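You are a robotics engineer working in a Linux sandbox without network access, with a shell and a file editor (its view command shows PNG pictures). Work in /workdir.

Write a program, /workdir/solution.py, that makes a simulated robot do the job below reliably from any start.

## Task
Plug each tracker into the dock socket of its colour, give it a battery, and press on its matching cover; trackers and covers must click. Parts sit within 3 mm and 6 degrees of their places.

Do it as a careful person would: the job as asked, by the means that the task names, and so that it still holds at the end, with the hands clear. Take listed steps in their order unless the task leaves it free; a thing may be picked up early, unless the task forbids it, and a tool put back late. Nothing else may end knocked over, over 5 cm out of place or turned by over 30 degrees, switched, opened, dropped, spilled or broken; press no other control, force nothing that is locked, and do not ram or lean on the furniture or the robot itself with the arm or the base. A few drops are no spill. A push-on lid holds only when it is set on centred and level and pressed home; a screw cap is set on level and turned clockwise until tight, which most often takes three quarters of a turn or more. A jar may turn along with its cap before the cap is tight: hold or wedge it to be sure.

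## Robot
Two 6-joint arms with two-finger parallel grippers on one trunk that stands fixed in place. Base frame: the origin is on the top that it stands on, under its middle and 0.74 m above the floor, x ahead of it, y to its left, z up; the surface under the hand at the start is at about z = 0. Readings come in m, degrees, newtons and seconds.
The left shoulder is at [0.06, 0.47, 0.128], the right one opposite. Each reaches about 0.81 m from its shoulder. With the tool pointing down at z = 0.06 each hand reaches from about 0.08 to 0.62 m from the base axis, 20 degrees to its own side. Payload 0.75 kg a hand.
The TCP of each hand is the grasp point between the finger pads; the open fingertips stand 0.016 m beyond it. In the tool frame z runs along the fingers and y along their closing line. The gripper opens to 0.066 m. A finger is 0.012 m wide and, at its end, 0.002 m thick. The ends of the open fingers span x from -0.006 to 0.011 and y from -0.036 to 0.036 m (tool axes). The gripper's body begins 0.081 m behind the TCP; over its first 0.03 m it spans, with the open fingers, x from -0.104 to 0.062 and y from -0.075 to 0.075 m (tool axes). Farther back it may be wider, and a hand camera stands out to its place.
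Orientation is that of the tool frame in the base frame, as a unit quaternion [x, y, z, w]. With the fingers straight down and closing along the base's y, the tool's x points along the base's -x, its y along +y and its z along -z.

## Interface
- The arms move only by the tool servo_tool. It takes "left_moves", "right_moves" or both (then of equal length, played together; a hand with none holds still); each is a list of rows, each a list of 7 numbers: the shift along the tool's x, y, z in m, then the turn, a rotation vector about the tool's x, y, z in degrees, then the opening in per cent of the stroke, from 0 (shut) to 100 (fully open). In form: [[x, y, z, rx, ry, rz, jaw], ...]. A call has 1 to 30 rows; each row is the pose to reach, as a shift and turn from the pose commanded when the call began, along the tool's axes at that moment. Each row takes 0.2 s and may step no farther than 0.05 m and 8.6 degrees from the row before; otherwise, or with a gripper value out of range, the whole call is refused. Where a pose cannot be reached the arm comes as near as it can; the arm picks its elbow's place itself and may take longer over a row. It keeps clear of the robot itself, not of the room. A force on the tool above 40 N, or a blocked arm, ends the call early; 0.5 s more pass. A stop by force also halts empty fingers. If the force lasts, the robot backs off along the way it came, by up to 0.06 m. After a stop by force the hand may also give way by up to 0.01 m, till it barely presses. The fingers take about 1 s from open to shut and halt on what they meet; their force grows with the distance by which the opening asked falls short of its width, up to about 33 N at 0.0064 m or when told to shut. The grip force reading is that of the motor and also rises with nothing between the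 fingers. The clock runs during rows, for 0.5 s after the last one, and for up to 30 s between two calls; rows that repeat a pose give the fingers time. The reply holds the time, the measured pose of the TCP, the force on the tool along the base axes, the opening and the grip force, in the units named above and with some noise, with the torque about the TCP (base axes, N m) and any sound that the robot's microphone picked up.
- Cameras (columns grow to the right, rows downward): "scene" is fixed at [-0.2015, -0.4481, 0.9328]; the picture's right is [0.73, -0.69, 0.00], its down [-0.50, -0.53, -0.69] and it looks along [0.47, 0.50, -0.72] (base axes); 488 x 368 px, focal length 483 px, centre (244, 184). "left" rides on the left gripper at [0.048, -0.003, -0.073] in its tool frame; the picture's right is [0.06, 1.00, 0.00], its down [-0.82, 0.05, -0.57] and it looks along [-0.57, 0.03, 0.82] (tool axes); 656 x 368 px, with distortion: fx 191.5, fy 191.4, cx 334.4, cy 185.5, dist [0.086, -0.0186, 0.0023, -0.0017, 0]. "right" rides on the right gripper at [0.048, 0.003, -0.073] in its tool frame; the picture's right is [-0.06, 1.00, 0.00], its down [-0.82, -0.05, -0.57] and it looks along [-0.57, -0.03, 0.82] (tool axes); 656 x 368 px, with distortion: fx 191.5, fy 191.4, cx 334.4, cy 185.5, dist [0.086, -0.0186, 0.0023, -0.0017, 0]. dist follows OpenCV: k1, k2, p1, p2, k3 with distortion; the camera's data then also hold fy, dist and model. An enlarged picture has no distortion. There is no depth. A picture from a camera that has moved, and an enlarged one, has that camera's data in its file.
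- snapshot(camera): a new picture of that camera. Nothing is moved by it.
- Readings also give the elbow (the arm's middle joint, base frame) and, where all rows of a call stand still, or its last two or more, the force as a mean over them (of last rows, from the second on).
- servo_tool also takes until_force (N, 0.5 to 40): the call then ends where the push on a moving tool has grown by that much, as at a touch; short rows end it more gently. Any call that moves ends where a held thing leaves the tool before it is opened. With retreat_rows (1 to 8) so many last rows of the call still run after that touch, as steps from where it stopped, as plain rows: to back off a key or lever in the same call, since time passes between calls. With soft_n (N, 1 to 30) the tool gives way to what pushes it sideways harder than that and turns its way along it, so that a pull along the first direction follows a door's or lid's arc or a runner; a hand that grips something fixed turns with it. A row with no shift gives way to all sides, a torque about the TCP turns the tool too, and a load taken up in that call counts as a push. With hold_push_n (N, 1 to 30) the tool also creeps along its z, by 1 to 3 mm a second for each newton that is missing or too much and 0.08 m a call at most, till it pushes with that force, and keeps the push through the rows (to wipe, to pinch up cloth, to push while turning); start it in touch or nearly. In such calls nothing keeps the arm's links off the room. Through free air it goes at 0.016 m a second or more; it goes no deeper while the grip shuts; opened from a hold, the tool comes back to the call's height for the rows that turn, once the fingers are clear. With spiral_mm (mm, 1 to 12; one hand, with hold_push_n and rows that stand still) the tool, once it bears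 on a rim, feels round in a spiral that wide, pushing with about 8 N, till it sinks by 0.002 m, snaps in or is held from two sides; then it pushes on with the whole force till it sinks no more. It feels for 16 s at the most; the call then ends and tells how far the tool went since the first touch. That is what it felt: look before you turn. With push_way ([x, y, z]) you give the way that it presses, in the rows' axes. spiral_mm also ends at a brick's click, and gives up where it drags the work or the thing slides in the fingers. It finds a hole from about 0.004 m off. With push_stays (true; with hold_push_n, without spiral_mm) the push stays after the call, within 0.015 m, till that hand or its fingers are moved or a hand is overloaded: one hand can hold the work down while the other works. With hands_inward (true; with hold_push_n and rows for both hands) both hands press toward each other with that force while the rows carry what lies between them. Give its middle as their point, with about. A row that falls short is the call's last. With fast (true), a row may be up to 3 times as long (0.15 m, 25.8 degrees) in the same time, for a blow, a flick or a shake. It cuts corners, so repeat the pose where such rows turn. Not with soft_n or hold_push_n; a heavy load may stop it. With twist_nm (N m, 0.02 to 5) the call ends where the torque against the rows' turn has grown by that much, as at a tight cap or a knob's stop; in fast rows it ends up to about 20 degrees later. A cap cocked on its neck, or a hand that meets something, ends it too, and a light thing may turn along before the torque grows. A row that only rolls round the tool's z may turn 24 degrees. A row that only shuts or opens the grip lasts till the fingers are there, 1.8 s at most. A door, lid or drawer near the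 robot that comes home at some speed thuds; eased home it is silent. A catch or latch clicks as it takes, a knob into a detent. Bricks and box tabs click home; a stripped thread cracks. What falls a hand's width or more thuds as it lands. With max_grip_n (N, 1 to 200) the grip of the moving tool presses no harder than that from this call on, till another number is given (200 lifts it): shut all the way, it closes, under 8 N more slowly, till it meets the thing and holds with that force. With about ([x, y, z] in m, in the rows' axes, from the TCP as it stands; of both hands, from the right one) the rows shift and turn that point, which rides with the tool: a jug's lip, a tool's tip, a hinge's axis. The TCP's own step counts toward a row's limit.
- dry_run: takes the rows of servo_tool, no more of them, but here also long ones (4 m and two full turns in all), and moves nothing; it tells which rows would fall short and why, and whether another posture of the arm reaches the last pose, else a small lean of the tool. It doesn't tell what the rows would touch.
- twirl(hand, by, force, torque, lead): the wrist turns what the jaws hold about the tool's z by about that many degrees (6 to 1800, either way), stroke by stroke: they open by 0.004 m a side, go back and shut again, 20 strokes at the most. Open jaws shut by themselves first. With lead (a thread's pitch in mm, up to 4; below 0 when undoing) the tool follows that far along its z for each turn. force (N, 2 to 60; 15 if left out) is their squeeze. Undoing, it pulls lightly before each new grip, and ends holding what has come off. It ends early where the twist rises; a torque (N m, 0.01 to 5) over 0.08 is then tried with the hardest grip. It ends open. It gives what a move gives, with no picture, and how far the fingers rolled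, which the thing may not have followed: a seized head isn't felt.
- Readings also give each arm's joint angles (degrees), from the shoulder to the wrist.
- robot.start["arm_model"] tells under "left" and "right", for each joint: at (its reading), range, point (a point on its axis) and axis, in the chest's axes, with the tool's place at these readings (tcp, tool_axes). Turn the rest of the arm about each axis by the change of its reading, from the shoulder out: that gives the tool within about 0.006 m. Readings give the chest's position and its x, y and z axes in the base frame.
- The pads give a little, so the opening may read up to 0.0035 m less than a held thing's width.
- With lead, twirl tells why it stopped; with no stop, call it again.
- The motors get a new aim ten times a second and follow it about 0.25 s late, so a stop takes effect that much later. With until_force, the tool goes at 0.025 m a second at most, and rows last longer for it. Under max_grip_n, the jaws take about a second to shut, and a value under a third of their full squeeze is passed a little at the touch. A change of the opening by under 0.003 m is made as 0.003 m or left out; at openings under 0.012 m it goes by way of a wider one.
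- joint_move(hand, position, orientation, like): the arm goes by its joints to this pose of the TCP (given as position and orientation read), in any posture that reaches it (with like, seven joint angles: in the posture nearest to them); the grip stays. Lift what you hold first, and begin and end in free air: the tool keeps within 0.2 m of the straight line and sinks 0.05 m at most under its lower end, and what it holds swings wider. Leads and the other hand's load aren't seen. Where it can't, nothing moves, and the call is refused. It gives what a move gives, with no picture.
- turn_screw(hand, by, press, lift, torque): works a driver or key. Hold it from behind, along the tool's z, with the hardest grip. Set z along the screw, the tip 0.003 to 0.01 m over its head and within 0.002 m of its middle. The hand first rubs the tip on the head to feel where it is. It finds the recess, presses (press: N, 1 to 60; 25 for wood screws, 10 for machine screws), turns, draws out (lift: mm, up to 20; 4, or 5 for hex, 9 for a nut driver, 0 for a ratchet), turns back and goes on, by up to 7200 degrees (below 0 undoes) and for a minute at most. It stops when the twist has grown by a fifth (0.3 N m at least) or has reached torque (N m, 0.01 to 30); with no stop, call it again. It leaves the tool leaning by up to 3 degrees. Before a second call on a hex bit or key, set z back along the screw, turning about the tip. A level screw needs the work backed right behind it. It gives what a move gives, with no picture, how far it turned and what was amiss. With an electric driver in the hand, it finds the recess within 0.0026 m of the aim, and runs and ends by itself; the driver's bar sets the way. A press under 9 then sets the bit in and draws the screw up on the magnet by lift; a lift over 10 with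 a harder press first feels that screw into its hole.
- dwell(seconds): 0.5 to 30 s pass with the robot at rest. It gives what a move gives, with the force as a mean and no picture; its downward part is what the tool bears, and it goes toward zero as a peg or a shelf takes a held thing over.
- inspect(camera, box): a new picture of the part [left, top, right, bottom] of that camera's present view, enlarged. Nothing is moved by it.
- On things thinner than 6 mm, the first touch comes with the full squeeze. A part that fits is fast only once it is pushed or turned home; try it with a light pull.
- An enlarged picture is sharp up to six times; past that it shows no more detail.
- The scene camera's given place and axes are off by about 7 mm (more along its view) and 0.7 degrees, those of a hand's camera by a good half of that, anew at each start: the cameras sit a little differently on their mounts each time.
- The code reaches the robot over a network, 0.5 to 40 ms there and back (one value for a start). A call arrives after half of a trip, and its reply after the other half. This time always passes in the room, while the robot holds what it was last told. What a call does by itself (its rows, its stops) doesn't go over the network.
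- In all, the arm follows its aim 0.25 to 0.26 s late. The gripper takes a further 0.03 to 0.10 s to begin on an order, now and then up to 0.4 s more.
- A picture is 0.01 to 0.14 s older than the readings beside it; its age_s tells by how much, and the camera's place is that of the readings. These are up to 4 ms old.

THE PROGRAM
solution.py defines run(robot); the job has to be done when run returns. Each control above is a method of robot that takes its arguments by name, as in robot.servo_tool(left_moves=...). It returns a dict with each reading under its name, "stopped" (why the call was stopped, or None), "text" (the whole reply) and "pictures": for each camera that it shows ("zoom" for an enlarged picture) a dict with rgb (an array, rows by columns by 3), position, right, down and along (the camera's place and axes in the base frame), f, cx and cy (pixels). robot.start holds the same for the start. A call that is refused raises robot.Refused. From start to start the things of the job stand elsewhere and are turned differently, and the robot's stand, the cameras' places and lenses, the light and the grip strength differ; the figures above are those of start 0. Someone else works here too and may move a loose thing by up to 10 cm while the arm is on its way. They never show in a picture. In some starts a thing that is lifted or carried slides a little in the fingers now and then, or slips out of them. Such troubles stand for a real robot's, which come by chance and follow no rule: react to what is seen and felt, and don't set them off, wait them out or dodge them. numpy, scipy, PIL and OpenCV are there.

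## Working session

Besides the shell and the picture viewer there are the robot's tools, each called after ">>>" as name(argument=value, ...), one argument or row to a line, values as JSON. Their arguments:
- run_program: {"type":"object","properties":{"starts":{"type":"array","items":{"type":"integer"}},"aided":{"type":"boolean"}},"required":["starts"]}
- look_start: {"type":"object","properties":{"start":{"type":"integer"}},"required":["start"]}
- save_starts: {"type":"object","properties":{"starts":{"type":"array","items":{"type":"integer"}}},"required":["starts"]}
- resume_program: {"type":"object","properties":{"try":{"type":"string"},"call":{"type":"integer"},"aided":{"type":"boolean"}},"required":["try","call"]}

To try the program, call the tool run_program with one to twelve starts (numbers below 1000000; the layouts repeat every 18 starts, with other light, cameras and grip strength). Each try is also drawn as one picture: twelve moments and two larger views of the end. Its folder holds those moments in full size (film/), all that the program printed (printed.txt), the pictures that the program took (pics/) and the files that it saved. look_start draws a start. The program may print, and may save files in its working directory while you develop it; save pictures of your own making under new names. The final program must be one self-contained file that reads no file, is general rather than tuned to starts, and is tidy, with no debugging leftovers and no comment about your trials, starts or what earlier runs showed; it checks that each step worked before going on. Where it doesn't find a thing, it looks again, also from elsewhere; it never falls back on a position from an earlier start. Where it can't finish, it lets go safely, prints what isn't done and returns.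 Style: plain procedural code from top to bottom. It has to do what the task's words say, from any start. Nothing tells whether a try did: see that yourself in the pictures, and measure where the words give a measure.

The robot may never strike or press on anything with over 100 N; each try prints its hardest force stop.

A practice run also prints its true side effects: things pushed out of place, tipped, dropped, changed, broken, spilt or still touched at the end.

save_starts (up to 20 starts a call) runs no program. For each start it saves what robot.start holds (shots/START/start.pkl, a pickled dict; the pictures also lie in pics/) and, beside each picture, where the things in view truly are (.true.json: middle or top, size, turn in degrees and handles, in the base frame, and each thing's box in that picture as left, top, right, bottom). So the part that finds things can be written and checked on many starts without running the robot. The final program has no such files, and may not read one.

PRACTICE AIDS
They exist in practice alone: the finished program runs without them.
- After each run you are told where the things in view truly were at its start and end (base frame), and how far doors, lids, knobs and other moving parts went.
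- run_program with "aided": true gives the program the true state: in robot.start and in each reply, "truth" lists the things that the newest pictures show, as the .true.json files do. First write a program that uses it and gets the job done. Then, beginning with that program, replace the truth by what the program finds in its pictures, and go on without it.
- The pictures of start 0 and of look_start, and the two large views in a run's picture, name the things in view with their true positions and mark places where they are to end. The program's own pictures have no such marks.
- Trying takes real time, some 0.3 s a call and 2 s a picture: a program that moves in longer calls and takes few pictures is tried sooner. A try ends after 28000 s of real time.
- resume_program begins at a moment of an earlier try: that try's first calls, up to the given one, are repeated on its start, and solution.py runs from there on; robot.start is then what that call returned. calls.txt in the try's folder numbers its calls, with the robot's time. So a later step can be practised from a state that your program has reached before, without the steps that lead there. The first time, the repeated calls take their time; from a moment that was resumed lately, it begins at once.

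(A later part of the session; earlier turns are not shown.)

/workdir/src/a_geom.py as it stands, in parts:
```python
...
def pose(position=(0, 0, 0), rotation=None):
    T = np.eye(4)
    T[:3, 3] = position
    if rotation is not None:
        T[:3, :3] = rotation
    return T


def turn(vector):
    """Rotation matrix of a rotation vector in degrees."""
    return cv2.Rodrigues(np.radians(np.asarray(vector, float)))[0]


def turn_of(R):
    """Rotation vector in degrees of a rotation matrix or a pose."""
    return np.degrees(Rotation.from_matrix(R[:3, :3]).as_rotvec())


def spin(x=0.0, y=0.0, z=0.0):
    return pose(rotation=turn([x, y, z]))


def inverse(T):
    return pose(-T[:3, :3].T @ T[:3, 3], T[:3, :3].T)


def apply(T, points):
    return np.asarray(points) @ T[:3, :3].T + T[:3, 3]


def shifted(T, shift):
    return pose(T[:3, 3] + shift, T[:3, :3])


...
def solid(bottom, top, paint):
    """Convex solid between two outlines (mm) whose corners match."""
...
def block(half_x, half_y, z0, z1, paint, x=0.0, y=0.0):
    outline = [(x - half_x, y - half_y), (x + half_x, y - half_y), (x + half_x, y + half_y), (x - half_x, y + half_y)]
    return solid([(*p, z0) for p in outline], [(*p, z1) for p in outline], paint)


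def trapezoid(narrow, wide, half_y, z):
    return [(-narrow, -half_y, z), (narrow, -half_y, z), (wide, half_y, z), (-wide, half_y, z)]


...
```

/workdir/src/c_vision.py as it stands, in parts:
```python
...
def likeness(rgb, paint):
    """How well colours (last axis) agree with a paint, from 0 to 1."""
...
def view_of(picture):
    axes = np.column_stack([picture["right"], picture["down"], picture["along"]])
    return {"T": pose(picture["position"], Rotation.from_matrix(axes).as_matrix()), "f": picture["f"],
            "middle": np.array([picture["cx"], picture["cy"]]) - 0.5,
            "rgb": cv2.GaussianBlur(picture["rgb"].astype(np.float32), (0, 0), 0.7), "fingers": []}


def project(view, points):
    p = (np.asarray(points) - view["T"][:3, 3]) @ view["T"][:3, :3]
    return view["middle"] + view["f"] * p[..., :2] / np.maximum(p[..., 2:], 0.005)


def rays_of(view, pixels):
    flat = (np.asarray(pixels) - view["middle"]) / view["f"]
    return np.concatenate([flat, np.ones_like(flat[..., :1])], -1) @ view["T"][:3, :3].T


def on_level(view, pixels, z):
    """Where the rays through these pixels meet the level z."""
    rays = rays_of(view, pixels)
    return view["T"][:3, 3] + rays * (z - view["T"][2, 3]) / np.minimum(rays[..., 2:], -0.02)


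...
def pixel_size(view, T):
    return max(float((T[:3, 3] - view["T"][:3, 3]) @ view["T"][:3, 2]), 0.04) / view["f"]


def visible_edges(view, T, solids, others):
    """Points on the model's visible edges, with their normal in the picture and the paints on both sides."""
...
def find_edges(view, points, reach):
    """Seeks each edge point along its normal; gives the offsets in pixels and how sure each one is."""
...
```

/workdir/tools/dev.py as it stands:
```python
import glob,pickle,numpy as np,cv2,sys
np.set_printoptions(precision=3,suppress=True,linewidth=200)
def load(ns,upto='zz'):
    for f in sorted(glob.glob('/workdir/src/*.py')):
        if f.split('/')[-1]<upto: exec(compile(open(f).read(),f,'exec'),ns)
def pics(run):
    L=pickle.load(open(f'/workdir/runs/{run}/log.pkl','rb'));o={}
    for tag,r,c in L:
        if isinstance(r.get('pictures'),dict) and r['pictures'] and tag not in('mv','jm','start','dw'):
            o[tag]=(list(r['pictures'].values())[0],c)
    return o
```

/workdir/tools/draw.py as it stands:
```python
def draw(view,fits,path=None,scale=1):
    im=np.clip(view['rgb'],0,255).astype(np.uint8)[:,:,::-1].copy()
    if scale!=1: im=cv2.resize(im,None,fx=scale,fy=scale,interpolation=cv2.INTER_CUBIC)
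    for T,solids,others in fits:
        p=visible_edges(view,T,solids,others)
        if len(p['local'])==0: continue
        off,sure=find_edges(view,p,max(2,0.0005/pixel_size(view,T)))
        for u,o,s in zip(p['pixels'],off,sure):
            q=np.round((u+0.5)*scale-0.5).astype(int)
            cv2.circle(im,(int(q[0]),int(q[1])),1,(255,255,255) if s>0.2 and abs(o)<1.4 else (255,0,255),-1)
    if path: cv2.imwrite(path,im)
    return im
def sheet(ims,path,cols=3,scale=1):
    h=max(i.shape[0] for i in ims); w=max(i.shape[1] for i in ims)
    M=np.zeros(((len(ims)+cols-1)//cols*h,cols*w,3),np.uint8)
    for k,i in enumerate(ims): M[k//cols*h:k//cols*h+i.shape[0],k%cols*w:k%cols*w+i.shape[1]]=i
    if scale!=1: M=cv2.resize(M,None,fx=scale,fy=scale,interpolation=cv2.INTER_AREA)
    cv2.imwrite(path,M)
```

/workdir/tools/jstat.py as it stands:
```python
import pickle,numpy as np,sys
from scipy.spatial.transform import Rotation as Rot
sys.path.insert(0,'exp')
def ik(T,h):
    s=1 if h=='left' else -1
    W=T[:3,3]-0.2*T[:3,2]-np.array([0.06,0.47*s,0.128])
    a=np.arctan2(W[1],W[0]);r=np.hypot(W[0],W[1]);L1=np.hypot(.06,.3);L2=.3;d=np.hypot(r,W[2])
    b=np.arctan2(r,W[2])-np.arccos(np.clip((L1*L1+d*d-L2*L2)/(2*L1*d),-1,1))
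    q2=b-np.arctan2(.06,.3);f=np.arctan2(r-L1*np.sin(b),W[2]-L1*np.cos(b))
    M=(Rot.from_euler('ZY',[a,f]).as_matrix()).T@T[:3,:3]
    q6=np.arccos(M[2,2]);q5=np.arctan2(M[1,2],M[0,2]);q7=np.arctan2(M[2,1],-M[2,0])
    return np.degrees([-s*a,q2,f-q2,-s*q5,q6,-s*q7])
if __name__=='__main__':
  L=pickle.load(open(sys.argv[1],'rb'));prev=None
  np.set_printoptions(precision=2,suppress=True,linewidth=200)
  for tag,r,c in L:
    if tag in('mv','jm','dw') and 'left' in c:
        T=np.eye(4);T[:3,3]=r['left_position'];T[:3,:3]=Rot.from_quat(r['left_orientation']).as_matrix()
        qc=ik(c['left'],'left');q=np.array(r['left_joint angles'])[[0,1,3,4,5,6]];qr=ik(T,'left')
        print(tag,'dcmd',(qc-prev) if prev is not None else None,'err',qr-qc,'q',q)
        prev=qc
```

View /workdir/view/a.png

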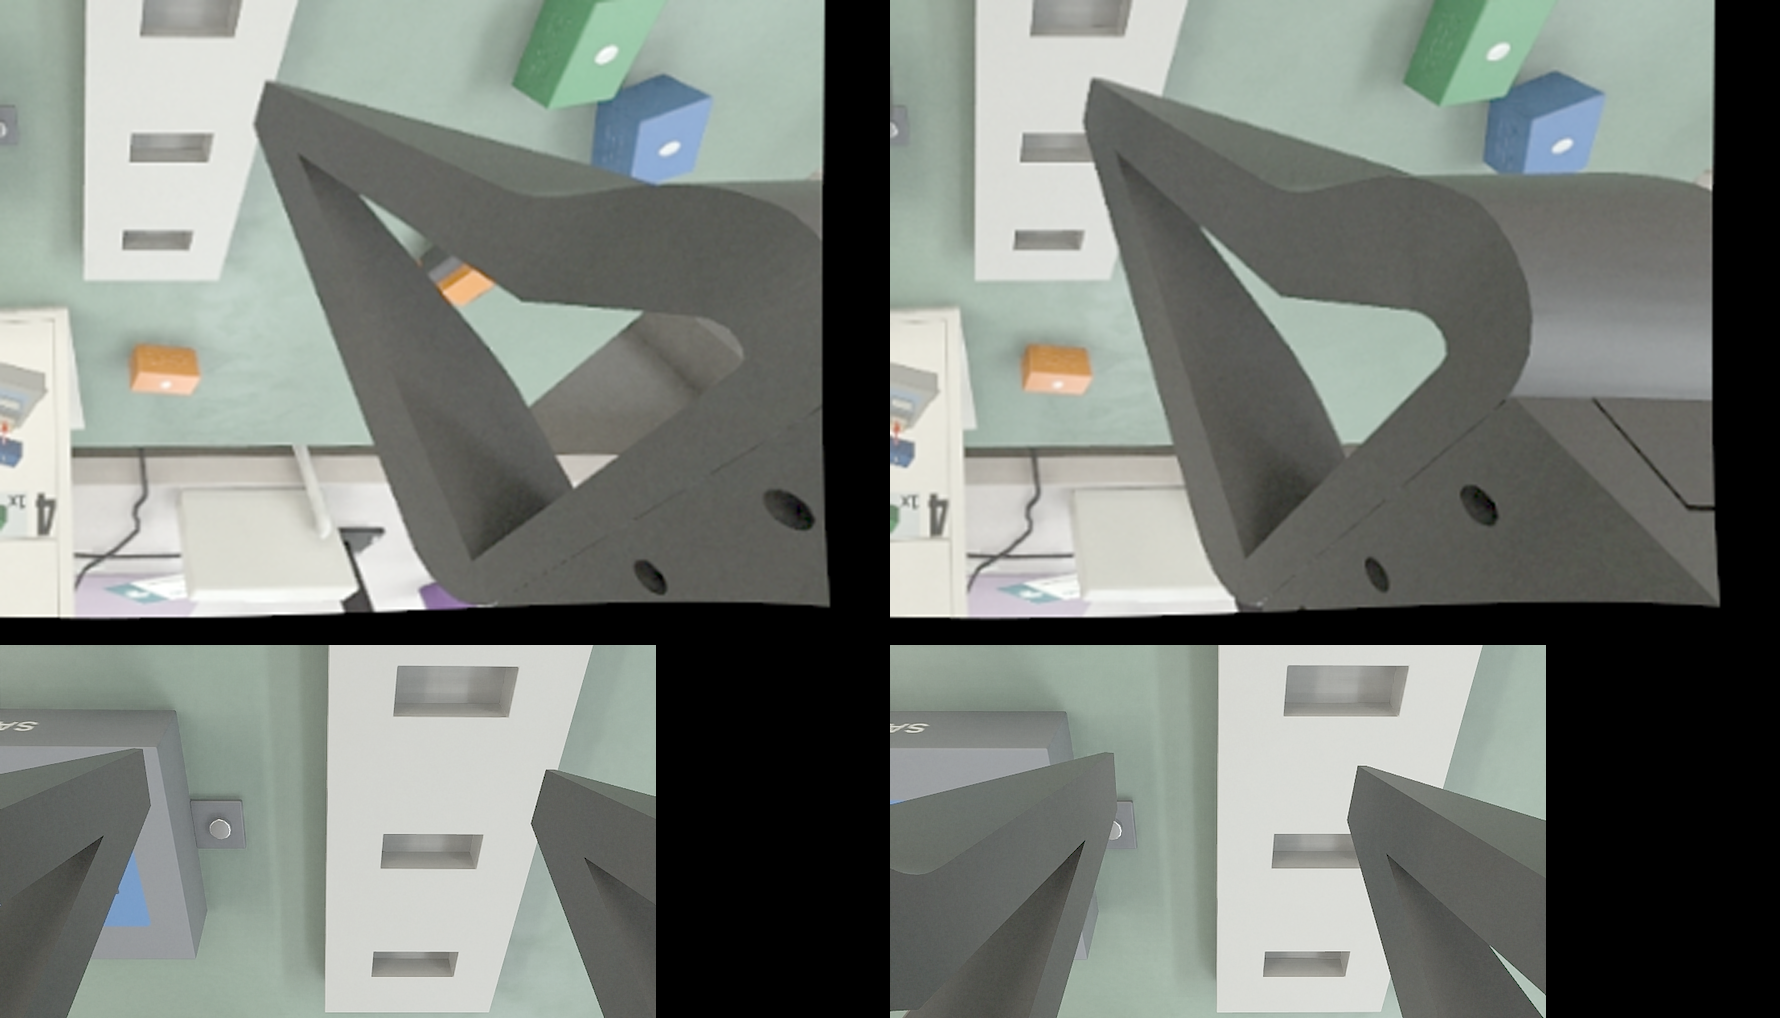

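```bash
cd /workdir; cat > /tmp/k3.py <<'E'
import sys;sys.path.insert(0,'/workdir/tools')
from dev import *
COLOURS=('blue','orange','green')
load(globals());exec(open('/workdir/tools/draw.py').read())
P=pics('005_start0')
def read(r,h): return pose(r[h+'_position'],Rotation.from_quat(r[h+'_orientation']).as_matrix())
p,r=P['f100'];v=view_of(p);X=inverse(read(r,'left'))@v['T'];print(X)
def tri(v,a,b,sh):
    ra=rays_of(v,a);rb=rays_of(v,b);o=v['T'][:3,3]
    t=np.linalg.lstsq(np.column_stack([ra,-rb]),np.array([0,sh,0]),rcond=None)[0]
    return (o+ra*t[0])*1000
v['T']=X
for n,a,b in [('tipU',(268,84),(204,79)),('tipL',(256,123),(195,120)),('apex',(300,155),(229,152)),('kink',(527,196),(402,190)),('hkink',(522,299),(391,295)),('hbot',(472,559),(358,557)),('inlow',(420,558),(318,555)),('outer',(655,183),(520,175)),('s1',(790,510),(588,505)),('s2',(650,577),(487,575)),('holeend',(743,352),(557,350)),('holeback',(360,194),(310,228)),('bumptop',(690,186),(520,178))]:
    f=lambda q:np.array([300+(q[0]+.5)/2.5-.5,110+(q[1]+.5)/2.5-.5])
    print(n,tri(v,f(a),f(b),0.01295))
v=view_of(P['fz100'][0]);v['T']=X
print('U',tri(v,(547,125),(142,104),0.0659),'L',tri(v,(531,178),(150,160),0.0659),'apex',tri(v,(585,212),(103,191),0.0659))
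print('U',tri(v,(547,125),(1358-890,121),0.01295),'L',tri(v,(531,178),(1347-890,175),0.01295))
E
python3 /tmp/k3.py
```

```text
[[ 0.06  -0.816 -0.574  0.048]
 [ 0.998  0.049  0.035 -0.002]
 [-0.001 -0.575  0.818 -0.073]
 [ 0.     0.     0.     1.   ]]
tipU [12.658 36.257 16.809]
tipL [ 3.911 36.198 16.886]
apex [ 6.027 38.874  0.678]
kink [ 22.636  43.788 -34.257]
hkink [ 15.692  41.656 -41.77 ]
hbot [-13.16   44.226 -53.573]
inlow [-21.084  43.54  -51.045]
outer [ 26.477  51.702 -36.831]
s1 [ 17.87   42.833 -60.647]
s2 [  5.544  43.49  -60.481]
holeend [ 23.797  42.869 -53.567]
holeback [  7.47   42.784 -13.009]
bumptop [ 30.932  43.195 -44.432]
U [13.21  35.814 17.201] L [ 3.288 35.877 17.553] apex [ 9.24  35.615 -3.996]
U [13.612 35.377 16.166] L [ 3.555 35.65  17.015]
```

```bash
cd /workdir; cat > tools/calib.py <<'E'
from scipy.optimize import least_squares
def calibrate(make,par,free,data,rounds=4,reach=0.002):
    """data: list of [view,T,others,key]; make(par,key)->solids"""
    for it in range(rounds):
        C=[]
        for d in data:
            so=make(par,d[3]);d[1],ag,n=fit(d[0],d[1],so,d[2],reach=reach if it==0 else reach/2)
            p=visible_edges(d[0],d[1],so,d[2]);off,sure=find_edges(d[0],p,max(2,(reach if it<2 else reach/3)/pixel_size(d[0],d[1])))
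            k=(sure>0.25)&(p['a']!=p['b']);C.append((p['edge'][k],p['share'][k],(p['pixels']+off[:,None]*p['normal'])[k],p['normal'][k],ag,n))
        def unpack(x):
            q=dict(par);q.update(zip(free,x[:len(free)]))
            Ts=[pose(d[1][:3,3]+x[len(free)+6*i:len(free)+6*i+3]*MM,turn(x[len(free)+6*i+3:len(free)+6*i+6])@d[1][:3,:3]) for i,d in enumerate(data)]
            return q,Ts
        def res(x):
            q,Ts=unpack(x);o=[];cache={}
            for d,T,c in zip(data,Ts,C):
                if d[3] not in cache: cache[d[3]]=np.vstack([s['edges'] for s in make(q,d[3])])
                E=cache[d[3]][c[0]];L=E[:,0]+(E[:,1]-E[:,0])*c[1][:,None]
                o.append(((c[2]-project(d[0],apply(T,L)))*c[3]).sum(1))
            return np.concatenate(o+[0.05*x[len(free):],0.1*(x[:len(free)]-x0[:len(free)])])
        x0=np.concatenate([[par[k] for k in free],np.zeros(6*len(data))])
        r=least_squares(res,x0,loss='cauchy',f_scale=1.0,max_nfev=12)
        par,Ts=unpack(r.x)
        for d,T in zip(data,Ts): d[1]=T
        print({k:round(float(par[k]),2) for k in free},'med',np.median(np.abs(r.fun)).round(2),[round(c[4],2) for c in C])
    return par
def read(r,h): return pose(r[h+'_position'],Rotation.from_quat(r[h+'_orientation']).as_matrix())
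E
cat > /tmp/k4.py <<'E'
import sys;sys.path.insert(0,'/workdir/tools')
from dev import *
COLOURS=('blue','orange','green')
load(globals());exec(open('/workdir/tools/draw.py').read());exec(open('/workdir/tools/calib.py').read())
P=pics('005_start0')
def fingers(q,w):
    o=[]
    for s in (1,-1):
        y=w*500+q['gap']
        def sec(x0,x1,y0,y1,z): return [(x0,s*(y+y0),z),(x1,s*(y+y0),z),(x1,s*(y+y1),z),(x0,s*(y+y1),z)]
        o.append(solid(sec(-q['hw'],q['hw'],0,q['th'],16),sec(q['x0'],q['x1'],q['y0'],q['y1'],-36),'dark'))
        o.append(solid(sec(-24,23,6,50,-36),sec(-32,26,8,50,-70),'hidden'))
    return o
par=dict(gap=0,hw=5,th=1.5,x0=-24,x1=14.6,y0=6,y1=18)
data=[]
for k in (100,80,60,40,20,50):
    p,r=P[f'fz{k}'];v=view_of(p);v['T']=inverse(read(r,'left'))@v['T']
    data.append([v,pose([0.0082,0.0029,0.001]),[],r['left_width']])
# one shared pose: iterate
import scipy.optimize as so
T=data[0][1]
for it in range(5):
    C=[]
    for d in data:
        s=fingers(par,d[3]);p=visible_edges(d[0],T,s,[]);off,sure=find_edges(d[0],p,[12,8,5,3,2][it]);k=sure>0.25
        C.append((p['edge'][k],p['share'][k],(p['pixels']+off[:,None]*p['normal'])[k],p['normal'][k]))
    free=list(par)
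    def res(x):
        q=dict(zip(free,x));U=pose(T[:3,3]+x[-6:-3]*MM,turn(x[-3:])@T[:3,:3]);o=[]
        for d,c in zip(data,C):
            E=np.vstack([s['edges'] for s in fingers(q,d[3])])[c[0]];L=E[:,0]+(E[:,1]-E[:,0])*c[1][:,None]
            o.append(((c[2]-project(d[0],apply(U,L)))*c[3]).sum(1))
        return np.concatenate(o+[x[-3:]*[3,10,3],0.1*(x[:-6]-x0[:-6])])
    x0=np.array(list(par.values())+[0]*6,float);r=so.least_squares(res,x0,loss='cauchy')
    par=dict(zip(free,r.x));T=pose(T[:3,3]+r.x[-6:-3]*MM,turn(r.x[-3:])@T[:3,:3])
    print({k:round(float(v),2) for k,v in par.items()},T[:3,3]*1000,turn_of(T),np.median(np.abs(r.fun)))
sheet([draw(d[0],[(T,fingers(par,d[3]),[])]) for d in data[:3]],'view/a.png')
# all starts
O=[]
for s in range(18):
    d=pickle.load(open(f'shots/{s}/start.pkl','rb'))
    for h in('left','right'):
        p=dict(d['pictures'][h]);K=np.array([[p['f'],0,p['cx']-.5],[0,p['fy'],p['cy']-.5],[0,0,1]])
        K2=np.array([[500,0,327.5],[0,500,255.5],[0,0,1.]])
        mx,my=cv2.initUndistortRectifyMap(K,p['dist'],None,K2,(656,373),cv2.CV_32FC1)
        p.update(rgb=cv2.remap(p['rgb'],mx,my,cv2.INTER_CUBIC),f=500,cx=328,cy=256)
        v=view_of(p);v['T']=inverse(read(d,h))@v['T']
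        U,a,n=fit(v,pose([0.003,0,0]),fingers(par,d[h+'_width']),reach=0.009,slack=(0.005,0.4))
        O.append([*U[:3,3]*1000,*turn_of(U),a])
O=np.array(O);print(O[:8]);g=O[:,-1]>0.4;print(g.sum(),O[g].mean(0),O[g].std(0),O[0::2].mean(0),O[1::2].mean(0))
E
python3 /tmp/k4.py
```

```text
{'gap': -0.14, 'hw': 5.06, 'th': 1.57, 'x0': -23.81, 'x1': 15.75, 'y0': 5.31, 'y1': 22.64} [7.936 2.822 1.476] [ 0.226 -0.003 -0.266] 0.21984899398163274
{'gap': -0.14, 'hw': 5.04, 'th': 1.63, 'x0': -23.81, 'x1': 15.6, 'y0': 5.32, 'y1': 24.47} [7.915 2.834 1.495] [ 0.244 -0.003 -0.237] 0.18677788486686778
{'gap': -0.13, 'hw': 5.04, 'th': 1.62, 'x0': -23.75, 'x1': 15.61, 'y0': 5.3, 'y1': 24.53} [7.905 2.832 1.512] [ 0.239 -0.002 -0.241] 0.1796274027744782
{'gap': -0.13, 'hw': 5.04, 'th': 1.62, 'x0': -23.77, 'x1': 15.6, 'y0': 5.31, 'y1': 24.56} [7.908 2.833 1.506] [ 0.241 -0.002 -0.24 ] 0.17852938492220352
{'gap': -0.13, 'hw': 5.04, 'th': 1.62, 'x0': -23.77, 'x1': 15.6, 'y0': 5.31, 'y1': 24.56} [7.909 2.832 1.505] [ 0.239 -0.001 -0.241] 0.17997510798820554
[[ 7.951  2.702  1.214  0.318 -0.019 -0.361  0.932]
 [ 7.652  2.417  0.85   0.136 -0.093  0.007  1.   ]
 [ 8.188 -0.105  0.182 -0.323  0.243  0.136  0.954]
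 [ 0.408  0.518  3.861 -0.269  0.193 -0.215  0.992]
 [ 6.038 -0.882 -4.714  0.259  0.185 -0.22   0.888]
 [ 4.702  1.477 -4.281  0.018  0.31   0.03   1.   ]
 [ 1.148  1.24  -1.876  0.036  0.116  0.22   0.934]
 [ 5.644  2.601 -7.111 -0.006  0.126 -0.429  0.991]]
35 [ 3.619  0.247 -0.618 -0.032  0.094 -0.023  0.945] [3.462 2.168 4.006 0.186 0.176 0.249 0.047] [ 3.786 -0.085 -0.356  0.018  0.126  0.09   0.94 ] [ 3.236  0.557 -0.91  -0.079  0.054 -0.132  0.918]
```

View /workdir/view/a.png

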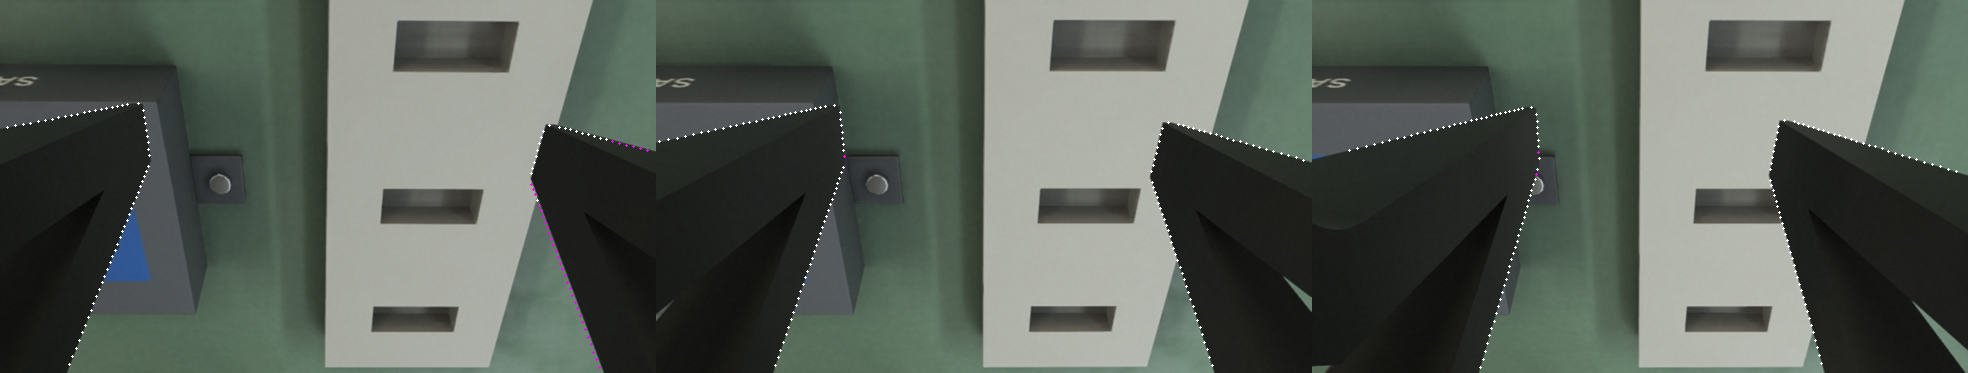

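```bash
cd /workdir; cat >> tools/calib.py <<'E'
def fingers(w,paint='hidden',g=0.0):
    o=[]
    for s in (1,-1):
        y=w*500-0.1
        def sec(x0,x1,y0,y1,z): return [(x0+3.3-g,s*(y+y0-g),z),(x1+3.3+g,s*(y+y0-g),z),(x1+3.3+g,s*(y+y1+g),z),(x0+3.3-g,s*(y+y1+g),z)]
        o.append(solid(sec(-5,5,0,1.6,16+g),sec(-23.8,15.6,5.3,24.5,-36),paint))
        o.append(solid(sec(-24,23,5.3,50,-36),sec(-32,26,8,50,-70),'hidden'))
    return o
def hview(P,k,h='left',off=(0.0046,0.0028,0.0015)):
    p,r=P[k];v=view_of(p);T=read(r,h);v['T']=T@pose(-np.array(off))@inverse(T)@v['T'];v['fingers']=[(T,fingers(r[h+'_width'],g=0.6))];v['tcp']=T;v['r']=r
    return v
E
cat > /tmp/k5.py <<'E'
import sys;sys.path.insert(0,'/workdir/tools')
from dev import *
COLOURS=('blue','orange','green')
load(globals());exec(open('/workdir/tools/draw.py').read());exec(open('/workdir/tools/calib.py').read())
P=pics('005_start0')
def dock(q,key):
    o=[block(q['L'],q['W'],-35,-0.2,'plain',q['ox'],q['oy']),block(q['L'],q['W'],-0.2,-0.1,'grey',q['ox'],q['oy'])]
    for i,c in enumerate(COLOURS):
        o+=[block(q['a'],q['b'],-0.1,q['h1'],c,(i-1)*85),block(q['c'],q['d'],0,q['h2'],'dark',(i-1)*85,q['by'])]
    return o
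par=dict(L=132,W=48,ox=0,oy=0,a=32.5,b=30,c=23,d=13,by=0,h1=0.01,h2=0.1)
D0=pose([0.335,0.035,0.035],turn([0,0,-90]))
data=[]
for k in range(18):
    v=hview(P,f'd{k}');best=None
    for dx in(0,-.012,.012):
      for dy in(0,-.012,.012):
        T,a,n=fit(v,shifted(D0,[dx,dy,0]),dock(par,0),reach=0.012)
        if best is None or a>best[1]: best=(T,a,n)
    data.append([v,best[0],[],0]);print(k,round(best[1],2),end='; ')
par=calibrate(dock,par,['L','W','ox','oy','a','b','c','d','by','h2'],data)
for k,d in enumerate(data):
    E=D0@inverse(d[1]);t=d[0]['tcp'];print(k,'dock',d[1][:3,3]*1000,turn_of(d[1]@inverse(D0)),'tcp err',(apply(E,t[:3,3])-t[:3,3])*1000,d[0]['r']['left_joint angles'])
sheet([draw(data[k][0],[(data[k][1],dock(par,0),[])]) for k in (0,2,6,8,14,17)],'view/a.png')
E
time python3 /tmp/k5.py
```

```text
0 0.78; 1 0.75; 2 0.77; 3 0.84; 4 0.88; 5 0.77; 6 0.84; 7 0.75; 8 0.76; 9 0.85; 10 0.65; 11 0.73; 12 0.88; 13 0.86; 14 0.89; 15 0.58; 16 0.72; 17 0.77; {'L': 134.69, 'W': 49.71, 'ox': -0.08, 'oy': 0.05, 'a': 33.94, 'b': 30.23, 'c': 24.42, 'd': 13.02, 'by': -0.0, 'h2': -0.07} med 0.09 [0.77, 0.76, 0.77, 0.83, 0.87, 0.77, 0.84, 0.75, 0.75, 0.85, 0.65, 0.73, 0.88, 0.83, 0.89, 0.58, 0.72, 0.77]
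{'L': 134.59, 'W': 49.68, 'ox': -0.07, 'oy': 0.05, 'a': 33.92, 'b': 30.2, 'c': 24.42, 'd': 13.02, 'by': -0.0, 'h2': -0.07} med 0.08 [1.0, 1.0, 1.0, 0.99, 1.0, 1.0, 1.0, 1.0, 1.0, 1.0, 1.0, 1.0, 1.0, 0.98, 0.99, 0.58, 0.98, 1.0]
{'L': 134.57, 'W': 49.68, 'ox': -0.07, 'oy': 0.05, 'a': 33.92, 'b': 30.2, 'c': 24.42, 'd': 13.02, 'by': -0.0, 'h2': -0.07} med 0.08 [1.0, 1.0, 1.0, 0.99, 1.0, 1.0, 1.0, 1.0, 1.0, 1.0, 1.0, 1.0, 1.0, 0.98, 0.99, 0.58, 0.98, 1.0]
{'L': 134.57, 'W': 49.68, 'ox': -0.07, 'oy': 0.05, 'a': 33.92, 'b': 30.2, 'c': 24.42, 'd': 13.02, 'by': -0.0, 'h2': -0.07} med 0.08 [1.0, 1.0, 1.0, 0.99, 1.0, 1.0, 1.0, 1.0, 1.0, 1.0, 1.0, 1.0, 1.0, 0.98, 0.99, 0.58, 0.98, 1.0]
0 dock [331.869  61.965  33.329] [0.248 4.081 2.97 ] tcp err [ -1.402 -25.365  -0.149] [57.1, 22.8, 0.0, 80.2, 0.0, 78.0, 57.1]
1 dock [332.291  59.701  39.957] [0.046 4.685 1.251] tcp err [ -3.814 -24.487  -5.519] [52.7, 46.1, 0.0, 42.6, 15.9, 104.3, 54.6]
2 dock [333.949  65.706  30.799] [0.549 3.844 3.88 ] tcp err [ -5.578 -29.549   3.994] [65.2, 29.8, 0.0, 74.3, -18.7, 71.0, 70.1]
3 dock [332.649  59.298  34.643] [0.078 4.704 2.618] tcp err [ -4.076 -23.845  -0.268] [54.2, 24.8, 0.0, 82.1, 13.1, 60.3, 49.0]
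4 dock [332.16   61.734  35.907] [0.424 3.703 2.536] tcp err [ -2.109 -25.943  -1.235] [60.3, 43.7, 0.0, 47.0, -9.7, 107.6, 59.0]
5 dock [331.104  60.865  35.224] [0.348 4.481 2.711] tcp err [ -1.793 -25.247  -0.516] [58.0, 34.6, 0.0, 64.1, 0.0, 84.1, 12.9]
6 dock [330.698  60.807  35.038] [0.212 4.879 2.697] tcp err [ -1.829 -25.337  -0.406] [57.9, 34.5, 0.0, 64.3, 0.0, 84.0, -32.0]
7 dock [330.335  61.277  35.248] [0.477 4.677 2.724] tcp err [ -1.322 -25.521  -0.496] [57.9, 34.4, 0.0, 64.2, 0.0, 84.2, -77.2]
8 dock [330.255  62.264  35.012] [0.615 4.842 2.717] tcp err [ -1.518 -26.348  -0.226] [57.9, 34.4, 0.0, 64.2, 0.0, 84.2, -121.8]
9 dock [330.437  60.795  35.05 ] [0.18  4.912 2.766] tcp err [ -1.791 -25.354  -0.42 ] [57.9, 34.3, 0.0, 64.2, 0.0, 84.2, -32.4]
10 dock [332.     61.005  35.131] [0.315 4.224 2.661] tcp err [ -2.613 -25.373  -0.47 ] [57.9, 34.2, 0.0, 64.2, 0.1, 84.1, 57.7]
11 dock [331.847  62.029  35.122] [0.564 4.047 2.647] tcp err [ -2.32  -26.126  -0.337] [57.9, 34.1, 0.0, 64.3, 0.1, 84.1, 102.7]
12 dock [331.468  62.695  35.066] [0.766 4.646 2.686] tcp err [ -2.716 -26.569  -0.233] [57.9, 34.0, 0.0, 64.3, 0.1, 84.0, 147.4]
13 dock [325.458  61.354  35.874] [0.3   4.759 1.607] tcp err [ -3.395 -25.529  -0.905] [57.9, 34.1, 0.0, 48.0, 0.1, 99.8, 57.8]
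14 dock [323.04   55.266  37.246] [-0.737  4.56   1.933] tcp err [  0.633 -23.012  -0.085] [45.2, 7.0, 0.0, 79.6, 0.1, 95.2, 45.1]
15 dock [329.027  37.24   23.973] [0.512 4.143 2.5  ] tcp err [1.518 4.898 0.113] [62.5, -8.5, 0.0, 106.7, 0.1, 83.7, 62.4]
16 dock [330.867  62.542  35.584] [0.56  4.217 1.81 ] tcp err [ -4.014 -26.578  -0.308] [61.3, 48.1, 0.0, 36.8, 0.1, 96.1, 61.2]
17 dock [339.969  70.534  28.895] [0.32  2.828 5.154] tcp err [-10.811 -34.024   5.638] [71.6, 25.6, 0.0, 87.9, -43.2, 62.6, 90.3]
real	0m42.079s
user	0m46.424s
sys	0m0.340s
```

View /workdir/view/a.png

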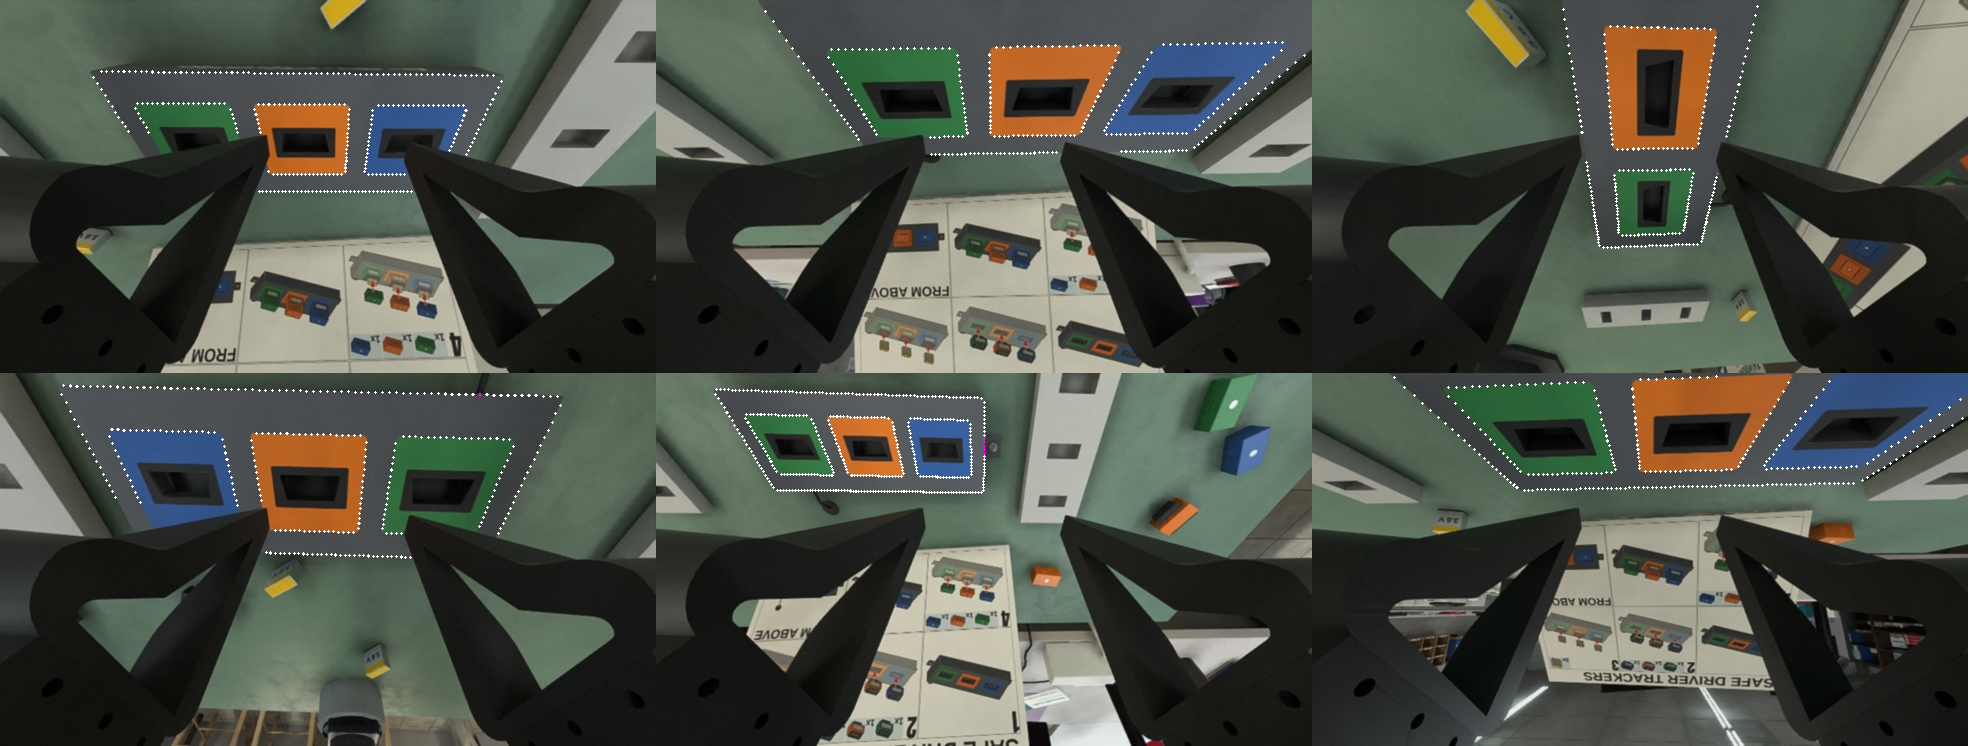

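```bash
cd /workdir
cat >> /tmp/k5.py <<'E'
pickle.dump([(d[0]['tcp'],d[1],d[0]['r']['left_joint angles'],d[0]['r']['left_force']) for k,d in enumerate(data) if k!=15],open('/tmp/obs.pkl','wb'))
E
python3 /tmp/k5.py >/dev/null; cat > /tmp/k6.py <<'E'
import sys;sys.path.insert(0,'/workdir/tools')
from dev import *
COLOURS=('blue','orange','green')
load(globals())
from jstat import ik
from scipy.optimize import least_squares
O=pickle.load(open('/tmp/obs.pkl','rb'))
def fk(q,s=1,pts=False):
    T=pose([.06,.47*s,.128])@spin(z=-s*q[0])@spin(y=q[1])@pose([.06,0,.3])@spin(y=q[2])@pose([0,0,.3])@spin(z=-s*q[3])@spin(y=q[4])@spin(z=-s*q[5])@pose([0,0,.2])
    return T
def loads(q):
    a=np.radians(q[1]);f=np.radians(q[1]+q[2]);T=fk(q)
    e=.06*np.cos(a)+.3*np.sin(a);w=.3*np.sin(f);z=T[:3,2]
    rad=np.array([np.cos(np.radians(q[0])),-np.sin(np.radians(q[0])),0]);t=z@rad*.1
    tq=np.cross(z*.1,[0,0,-1.]);fa=rad*np.sin(f)+UP*np.cos(f);ax=(T@spin(z=q[5]))[:3,1]
    return np.array([0,e*2.3+w*1.3+t*.9,w*1.3+t*.9,-tq@fa*10,tq@ax*10,0])
for name,n in(('offsets',6),('+sag',12),('+mount',18),('+base',24)):
    def res(x,show=False):
        x=np.concatenate([x,np.zeros(28-len(x))])
        D=pose(np.array([.335,.05,.035])+x[:3]*MM,turn([0,0,-90+x[3]]));o=[]
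        for tcp,Dr,j,F in O:
            q=ik(tcp,'left');t=pose(x[22:25]*MM,turn(x[25:28]))@fk(q+x[4:10]+x[10:16]*loads(q))@pose(x[16:19]*MM,turn(x[19:22]))
            m=D@inverse(Dr)@tcp
            o.append(np.concatenate([(m[:3,3]-t[:3,3])*1000,turn_of(m@inverse(t))*3]))
        if show: return np.array(o)
        return np.concatenate(o+[x[:4]*.3,x[4:]*.1])
    r=least_squares(res,np.zeros(4+n));e=res(r.x,True);print(name,r.x.round(2),'\n  rms',np.sqrt((e**2).mean(0))/[1,1,1,3,3,3])
    if n==12: print((e/[1,1,1,3,3,3]).round(1))
E
python3 /tmp/k6.py
```

```text
offsets [ 1.41 -1.86 -0.62 -1.16  2.26  0.09  0.1  -3.67 -2.89 -0.96] 
  rms [0.565 0.408 0.232 0.149 0.291 0.038]
+sag [ 1.29 -1.69 -0.14 -1.14  2.27  0.04  0.81 -3.69 -2.81 -0.94  0.   -0.01 -1.91  0.41  0.07  0.  ] 
  rms [0.556 0.4   0.187 0.15  0.278 0.042]
[[ 0.3 -0.1  0.   0.1  0.4  0. ]
 [-0.7  0.1  0.2  0.1 -0.1  0. ]
 [-0.3  0.1 -0.2  0.1  0.1 -0. ]
 [-0.4  0.4  0.1 -0.1  0.2 -0. ]
 [ 0.3  0.2 -0.1  0.1  0.4  0.1]
 [ 0.6  0.5 -0.1  0.  -0.   0. ]
 [ 0.5  0.4  0.1  0.2 -0.4  0. ]
 [ 1.   0.2 -0.  -0.1 -0.2 -0. ]
 [ 0.8 -0.7  0.3 -0.2 -0.4 -0. ]
 [ 0.5  0.3  0.   0.2 -0.4 -0. ]
 [-0.3  0.3 -0.   0.1  0.2  0. ]
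 [-0.  -0.4  0.1 -0.2  0.4  0. ]
 [-0.4 -0.8  0.2 -0.4 -0.2 -0. ]
 [-1.1  0.3 -0.5  0.  -0.3  0. ]
 [-0.2 -0.7  0.1  0.1 -0.1  0. ]
 [-0.5  0.  -0.2  0.1  0.3  0. ]
 [-0.1  0.1 -0.1  0.1 -0.  -0.1]]
+mount [ 1.34 -1.76 -0.01 -1.11  2.26 -0.03  0.65 -3.72 -2.98 -0.45 -0.    0.06 -1.4   0.15  0.01 -0.    0.62  0.31 -0.1  -0.16  0.24  0.45] 
  rms [0.331 0.258 0.167 0.056 0.199 0.025]
+base [ 0.05  0.06  0.3  -0.39  2.3  -0.07  0.15 -3.56 -2.99 -0.46  0.   -0.14 -0.59 -0.04 -0.    0.    0.56  0.31 -0.26 -0.15  0.26  0.46 -0.44 -0.53 -2.72  0.43  0.05  0.75] 
  rms [0.289 0.17  0.175 0.057 0.196 0.031]
```

```bash
cd /workdir
cat > /tmp/k7.py <<'E'
import sys;sys.path.insert(0,'/workdir/tools')
from dev import *
COLOURS=('blue','orange','green')
load(globals());exec(open('/workdir/tools/draw.py').read());exec(open('/workdir/tools/calib.py').read())
P=pics('007_start0')
def rect(a,b,z): return trapezoid(a,a,b,z)
def tracker(q,key):
    return [block(25,14,0,q['hb'],'orange'),block(q['ra'],q['rb'],q['hb'],q['hb']+q['hr'],'dark'),
      solid(trapezoid(q['pn'],q['pw'],q['pb'],-q['hp']+q['ch']),trapezoid(q['pn'],q['pw'],q['pb'],0),'dark'),
      solid(trapezoid(q['pn']-q['ci'],q['pw']-q['ci'],q['pb']-q['ci'],-q['hp']),trapezoid(q['pn'],q['pw'],q['pb'],-q['hp']+q['ch']),'dark')]
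def cover(q,key): return [block(25,q['b'],0,q['h'],'blue'),block(q['r'],q['r'],q['h'],q['h']+.1,'hidden')]
def battery(q,key): return [block(q['a'],q['b'],0,32,'light'),block(q['ta'],q['tb'],32,32.05,'yellow'),block(q['ba'],q['b']+.05,q['z0'],q['z1'],'yellow')]
def start(v,T0,so,paint):
    m=likeness(v['rgb'],paint)>.5;n,lab,st,ce=cv2.connectedComponentsWithStats(m.astype(np.uint8));c=ce[1+st[1:,4].argmax()]
    mid=apply(T0,so[0]['corners'].mean(0)) if paint!='yellow' else apply(T0,[0,0,.03])
    X=on_level(v,c,mid[2]);best=None
    for dz in(0,.008,-.008):
        T,a,n=fit(v,shifted(T0,on_level(v,c,mid[2]+dz)-mid),so,reach=0.006)
        if best is None or a>best[1]: best=(T,a)
    return best[0]
ims=[]
par=dict(hb=24,hr=6,ra=22.7,rb=11.7,pn=16.5,pw=19.5,pb=8,hp=12,ch=2,ci=1.5)
T0=pose([.425,.485,.014],turn([0,0,156])@turn([90,0,0]))@pose([0,0,-.009])
data=[]
for k in('t0','t1','t2','t3','t4','u0','u1'):
    v=hview(P,k);data.append([v,start(v,T0,tracker(par,0),'orange'),[],0])
par=calibrate(tracker,par,list(par),data);ims+=[draw(d[0],[(d[1],tracker(par,0),[])]) for d in data[:5]]
par=dict(b=14,h=25,r=4.5);data=[]
for k in('c0','c1'):
    v=hview(P,k);data.append([v,start(v,pose([.332,.531,0],turn([0,0,31])),cover(par,0),'blue'),[],0])
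par=calibrate(cover,par,['b','h'],data);ims+=[draw(d[0],[(d[1],cover(par,0),[])]) for d in data]
par=dict(a=15,b=6,ta=14.4,tb=5.4,ba=14.5,z0=23,z1=31.4);data=[]
for k in('b0','b1'):
    v=hview(P,k,'right',(.0043,.0024,.001));data.append([v,start(v,pose([.483,-.245,0],turn([0,0,-105])),battery(par,0),'yellow'),[],0])
par=calibrate(battery,par,['ta','tb','ba','z0','z1'],data);ims+=[draw(d[0],[(d[1],battery(par,0),[])]) for d in data]
sheet(ims,'view/a.png')
E
time python3 /tmp/k7.py
```

```text
{'hb': 23.86, 'hr': 6.1, 'ra': 22.17, 'rb': 11.12, 'pn': 15.65, 'pw': 19.28, 'pb': 7.64, 'hp': 12.2, 'ch': 2.03, 'ci': 1.09} med 0.23 [0.83, 0.87, 0.9, 0.86, 0.84, 0.67, 0.87]
{'hb': 23.81, 'hr': 6.14, 'ra': 22.15, 'rb': 11.08, 'pn': 15.68, 'pw': 19.31, 'pb': 7.58, 'hp': 12.38, 'ch': 2.6, 'ci': 1.23} med 0.19 [0.99, 0.98, 0.93, 0.97, 0.99, 0.89, 0.91]
{'hb': 23.81, 'hr': 6.13, 'ra': 22.15, 'rb': 11.11, 'pn': 15.74, 'pw': 19.31, 'pb': 7.6, 'hp': 12.42, 'ch': 1.75, 'ci': 1.35} med 0.18 [0.99, 0.97, 0.96, 0.97, 1.0, 0.88, 0.91]
{'hb': 23.81, 'hr': 6.13, 'ra': 22.15, 'rb': 11.1, 'pn': 15.67, 'pw': 19.31, 'pb': 7.6, 'hp': 12.41, 'ch': 2.13, 'ci': 1.32} med 0.18 [0.99, 0.97, 0.98, 0.97, 0.95, 0.88, 0.91]
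{'b': 13.76, 'h': 24.97} med 0.15 [0.73, 1.0]
{'b': 13.74, 'h': 24.95} med 0.15 [0.99, 1.0]
{'b': 13.73, 'h': 24.95} med 0.15 [0.99, 1.0]
{'b': 13.73, 'h': 24.95} med 0.14 [0.99, 1.0]
{'ta': 14.37, 'tb': 5.12, 'ba': 14.96, 'z0': 24.05, 'z1': 24.55} med 0.18 [0.65, 0.57]
{'ta': 14.38, 'tb': 5.13, 'ba': 14.54, 'z0': 24.04, 'z1': 24.55} med 0.19 [0.61, 0.82]
{'ta': 14.37, 'tb': 5.12, 'ba': 14.96, 'z0': 24.05, 'z1': 24.61} med 0.18 [0.61, 0.82]
{'ta': 14.37, 'tb': 5.12, 'ba': 14.31, 'z0': 24.05, 'z1': 24.61} med 0.18 [0.61, 0.82]
real	0m14.847s
user	0m19.571s
sys	0m0.124s
```

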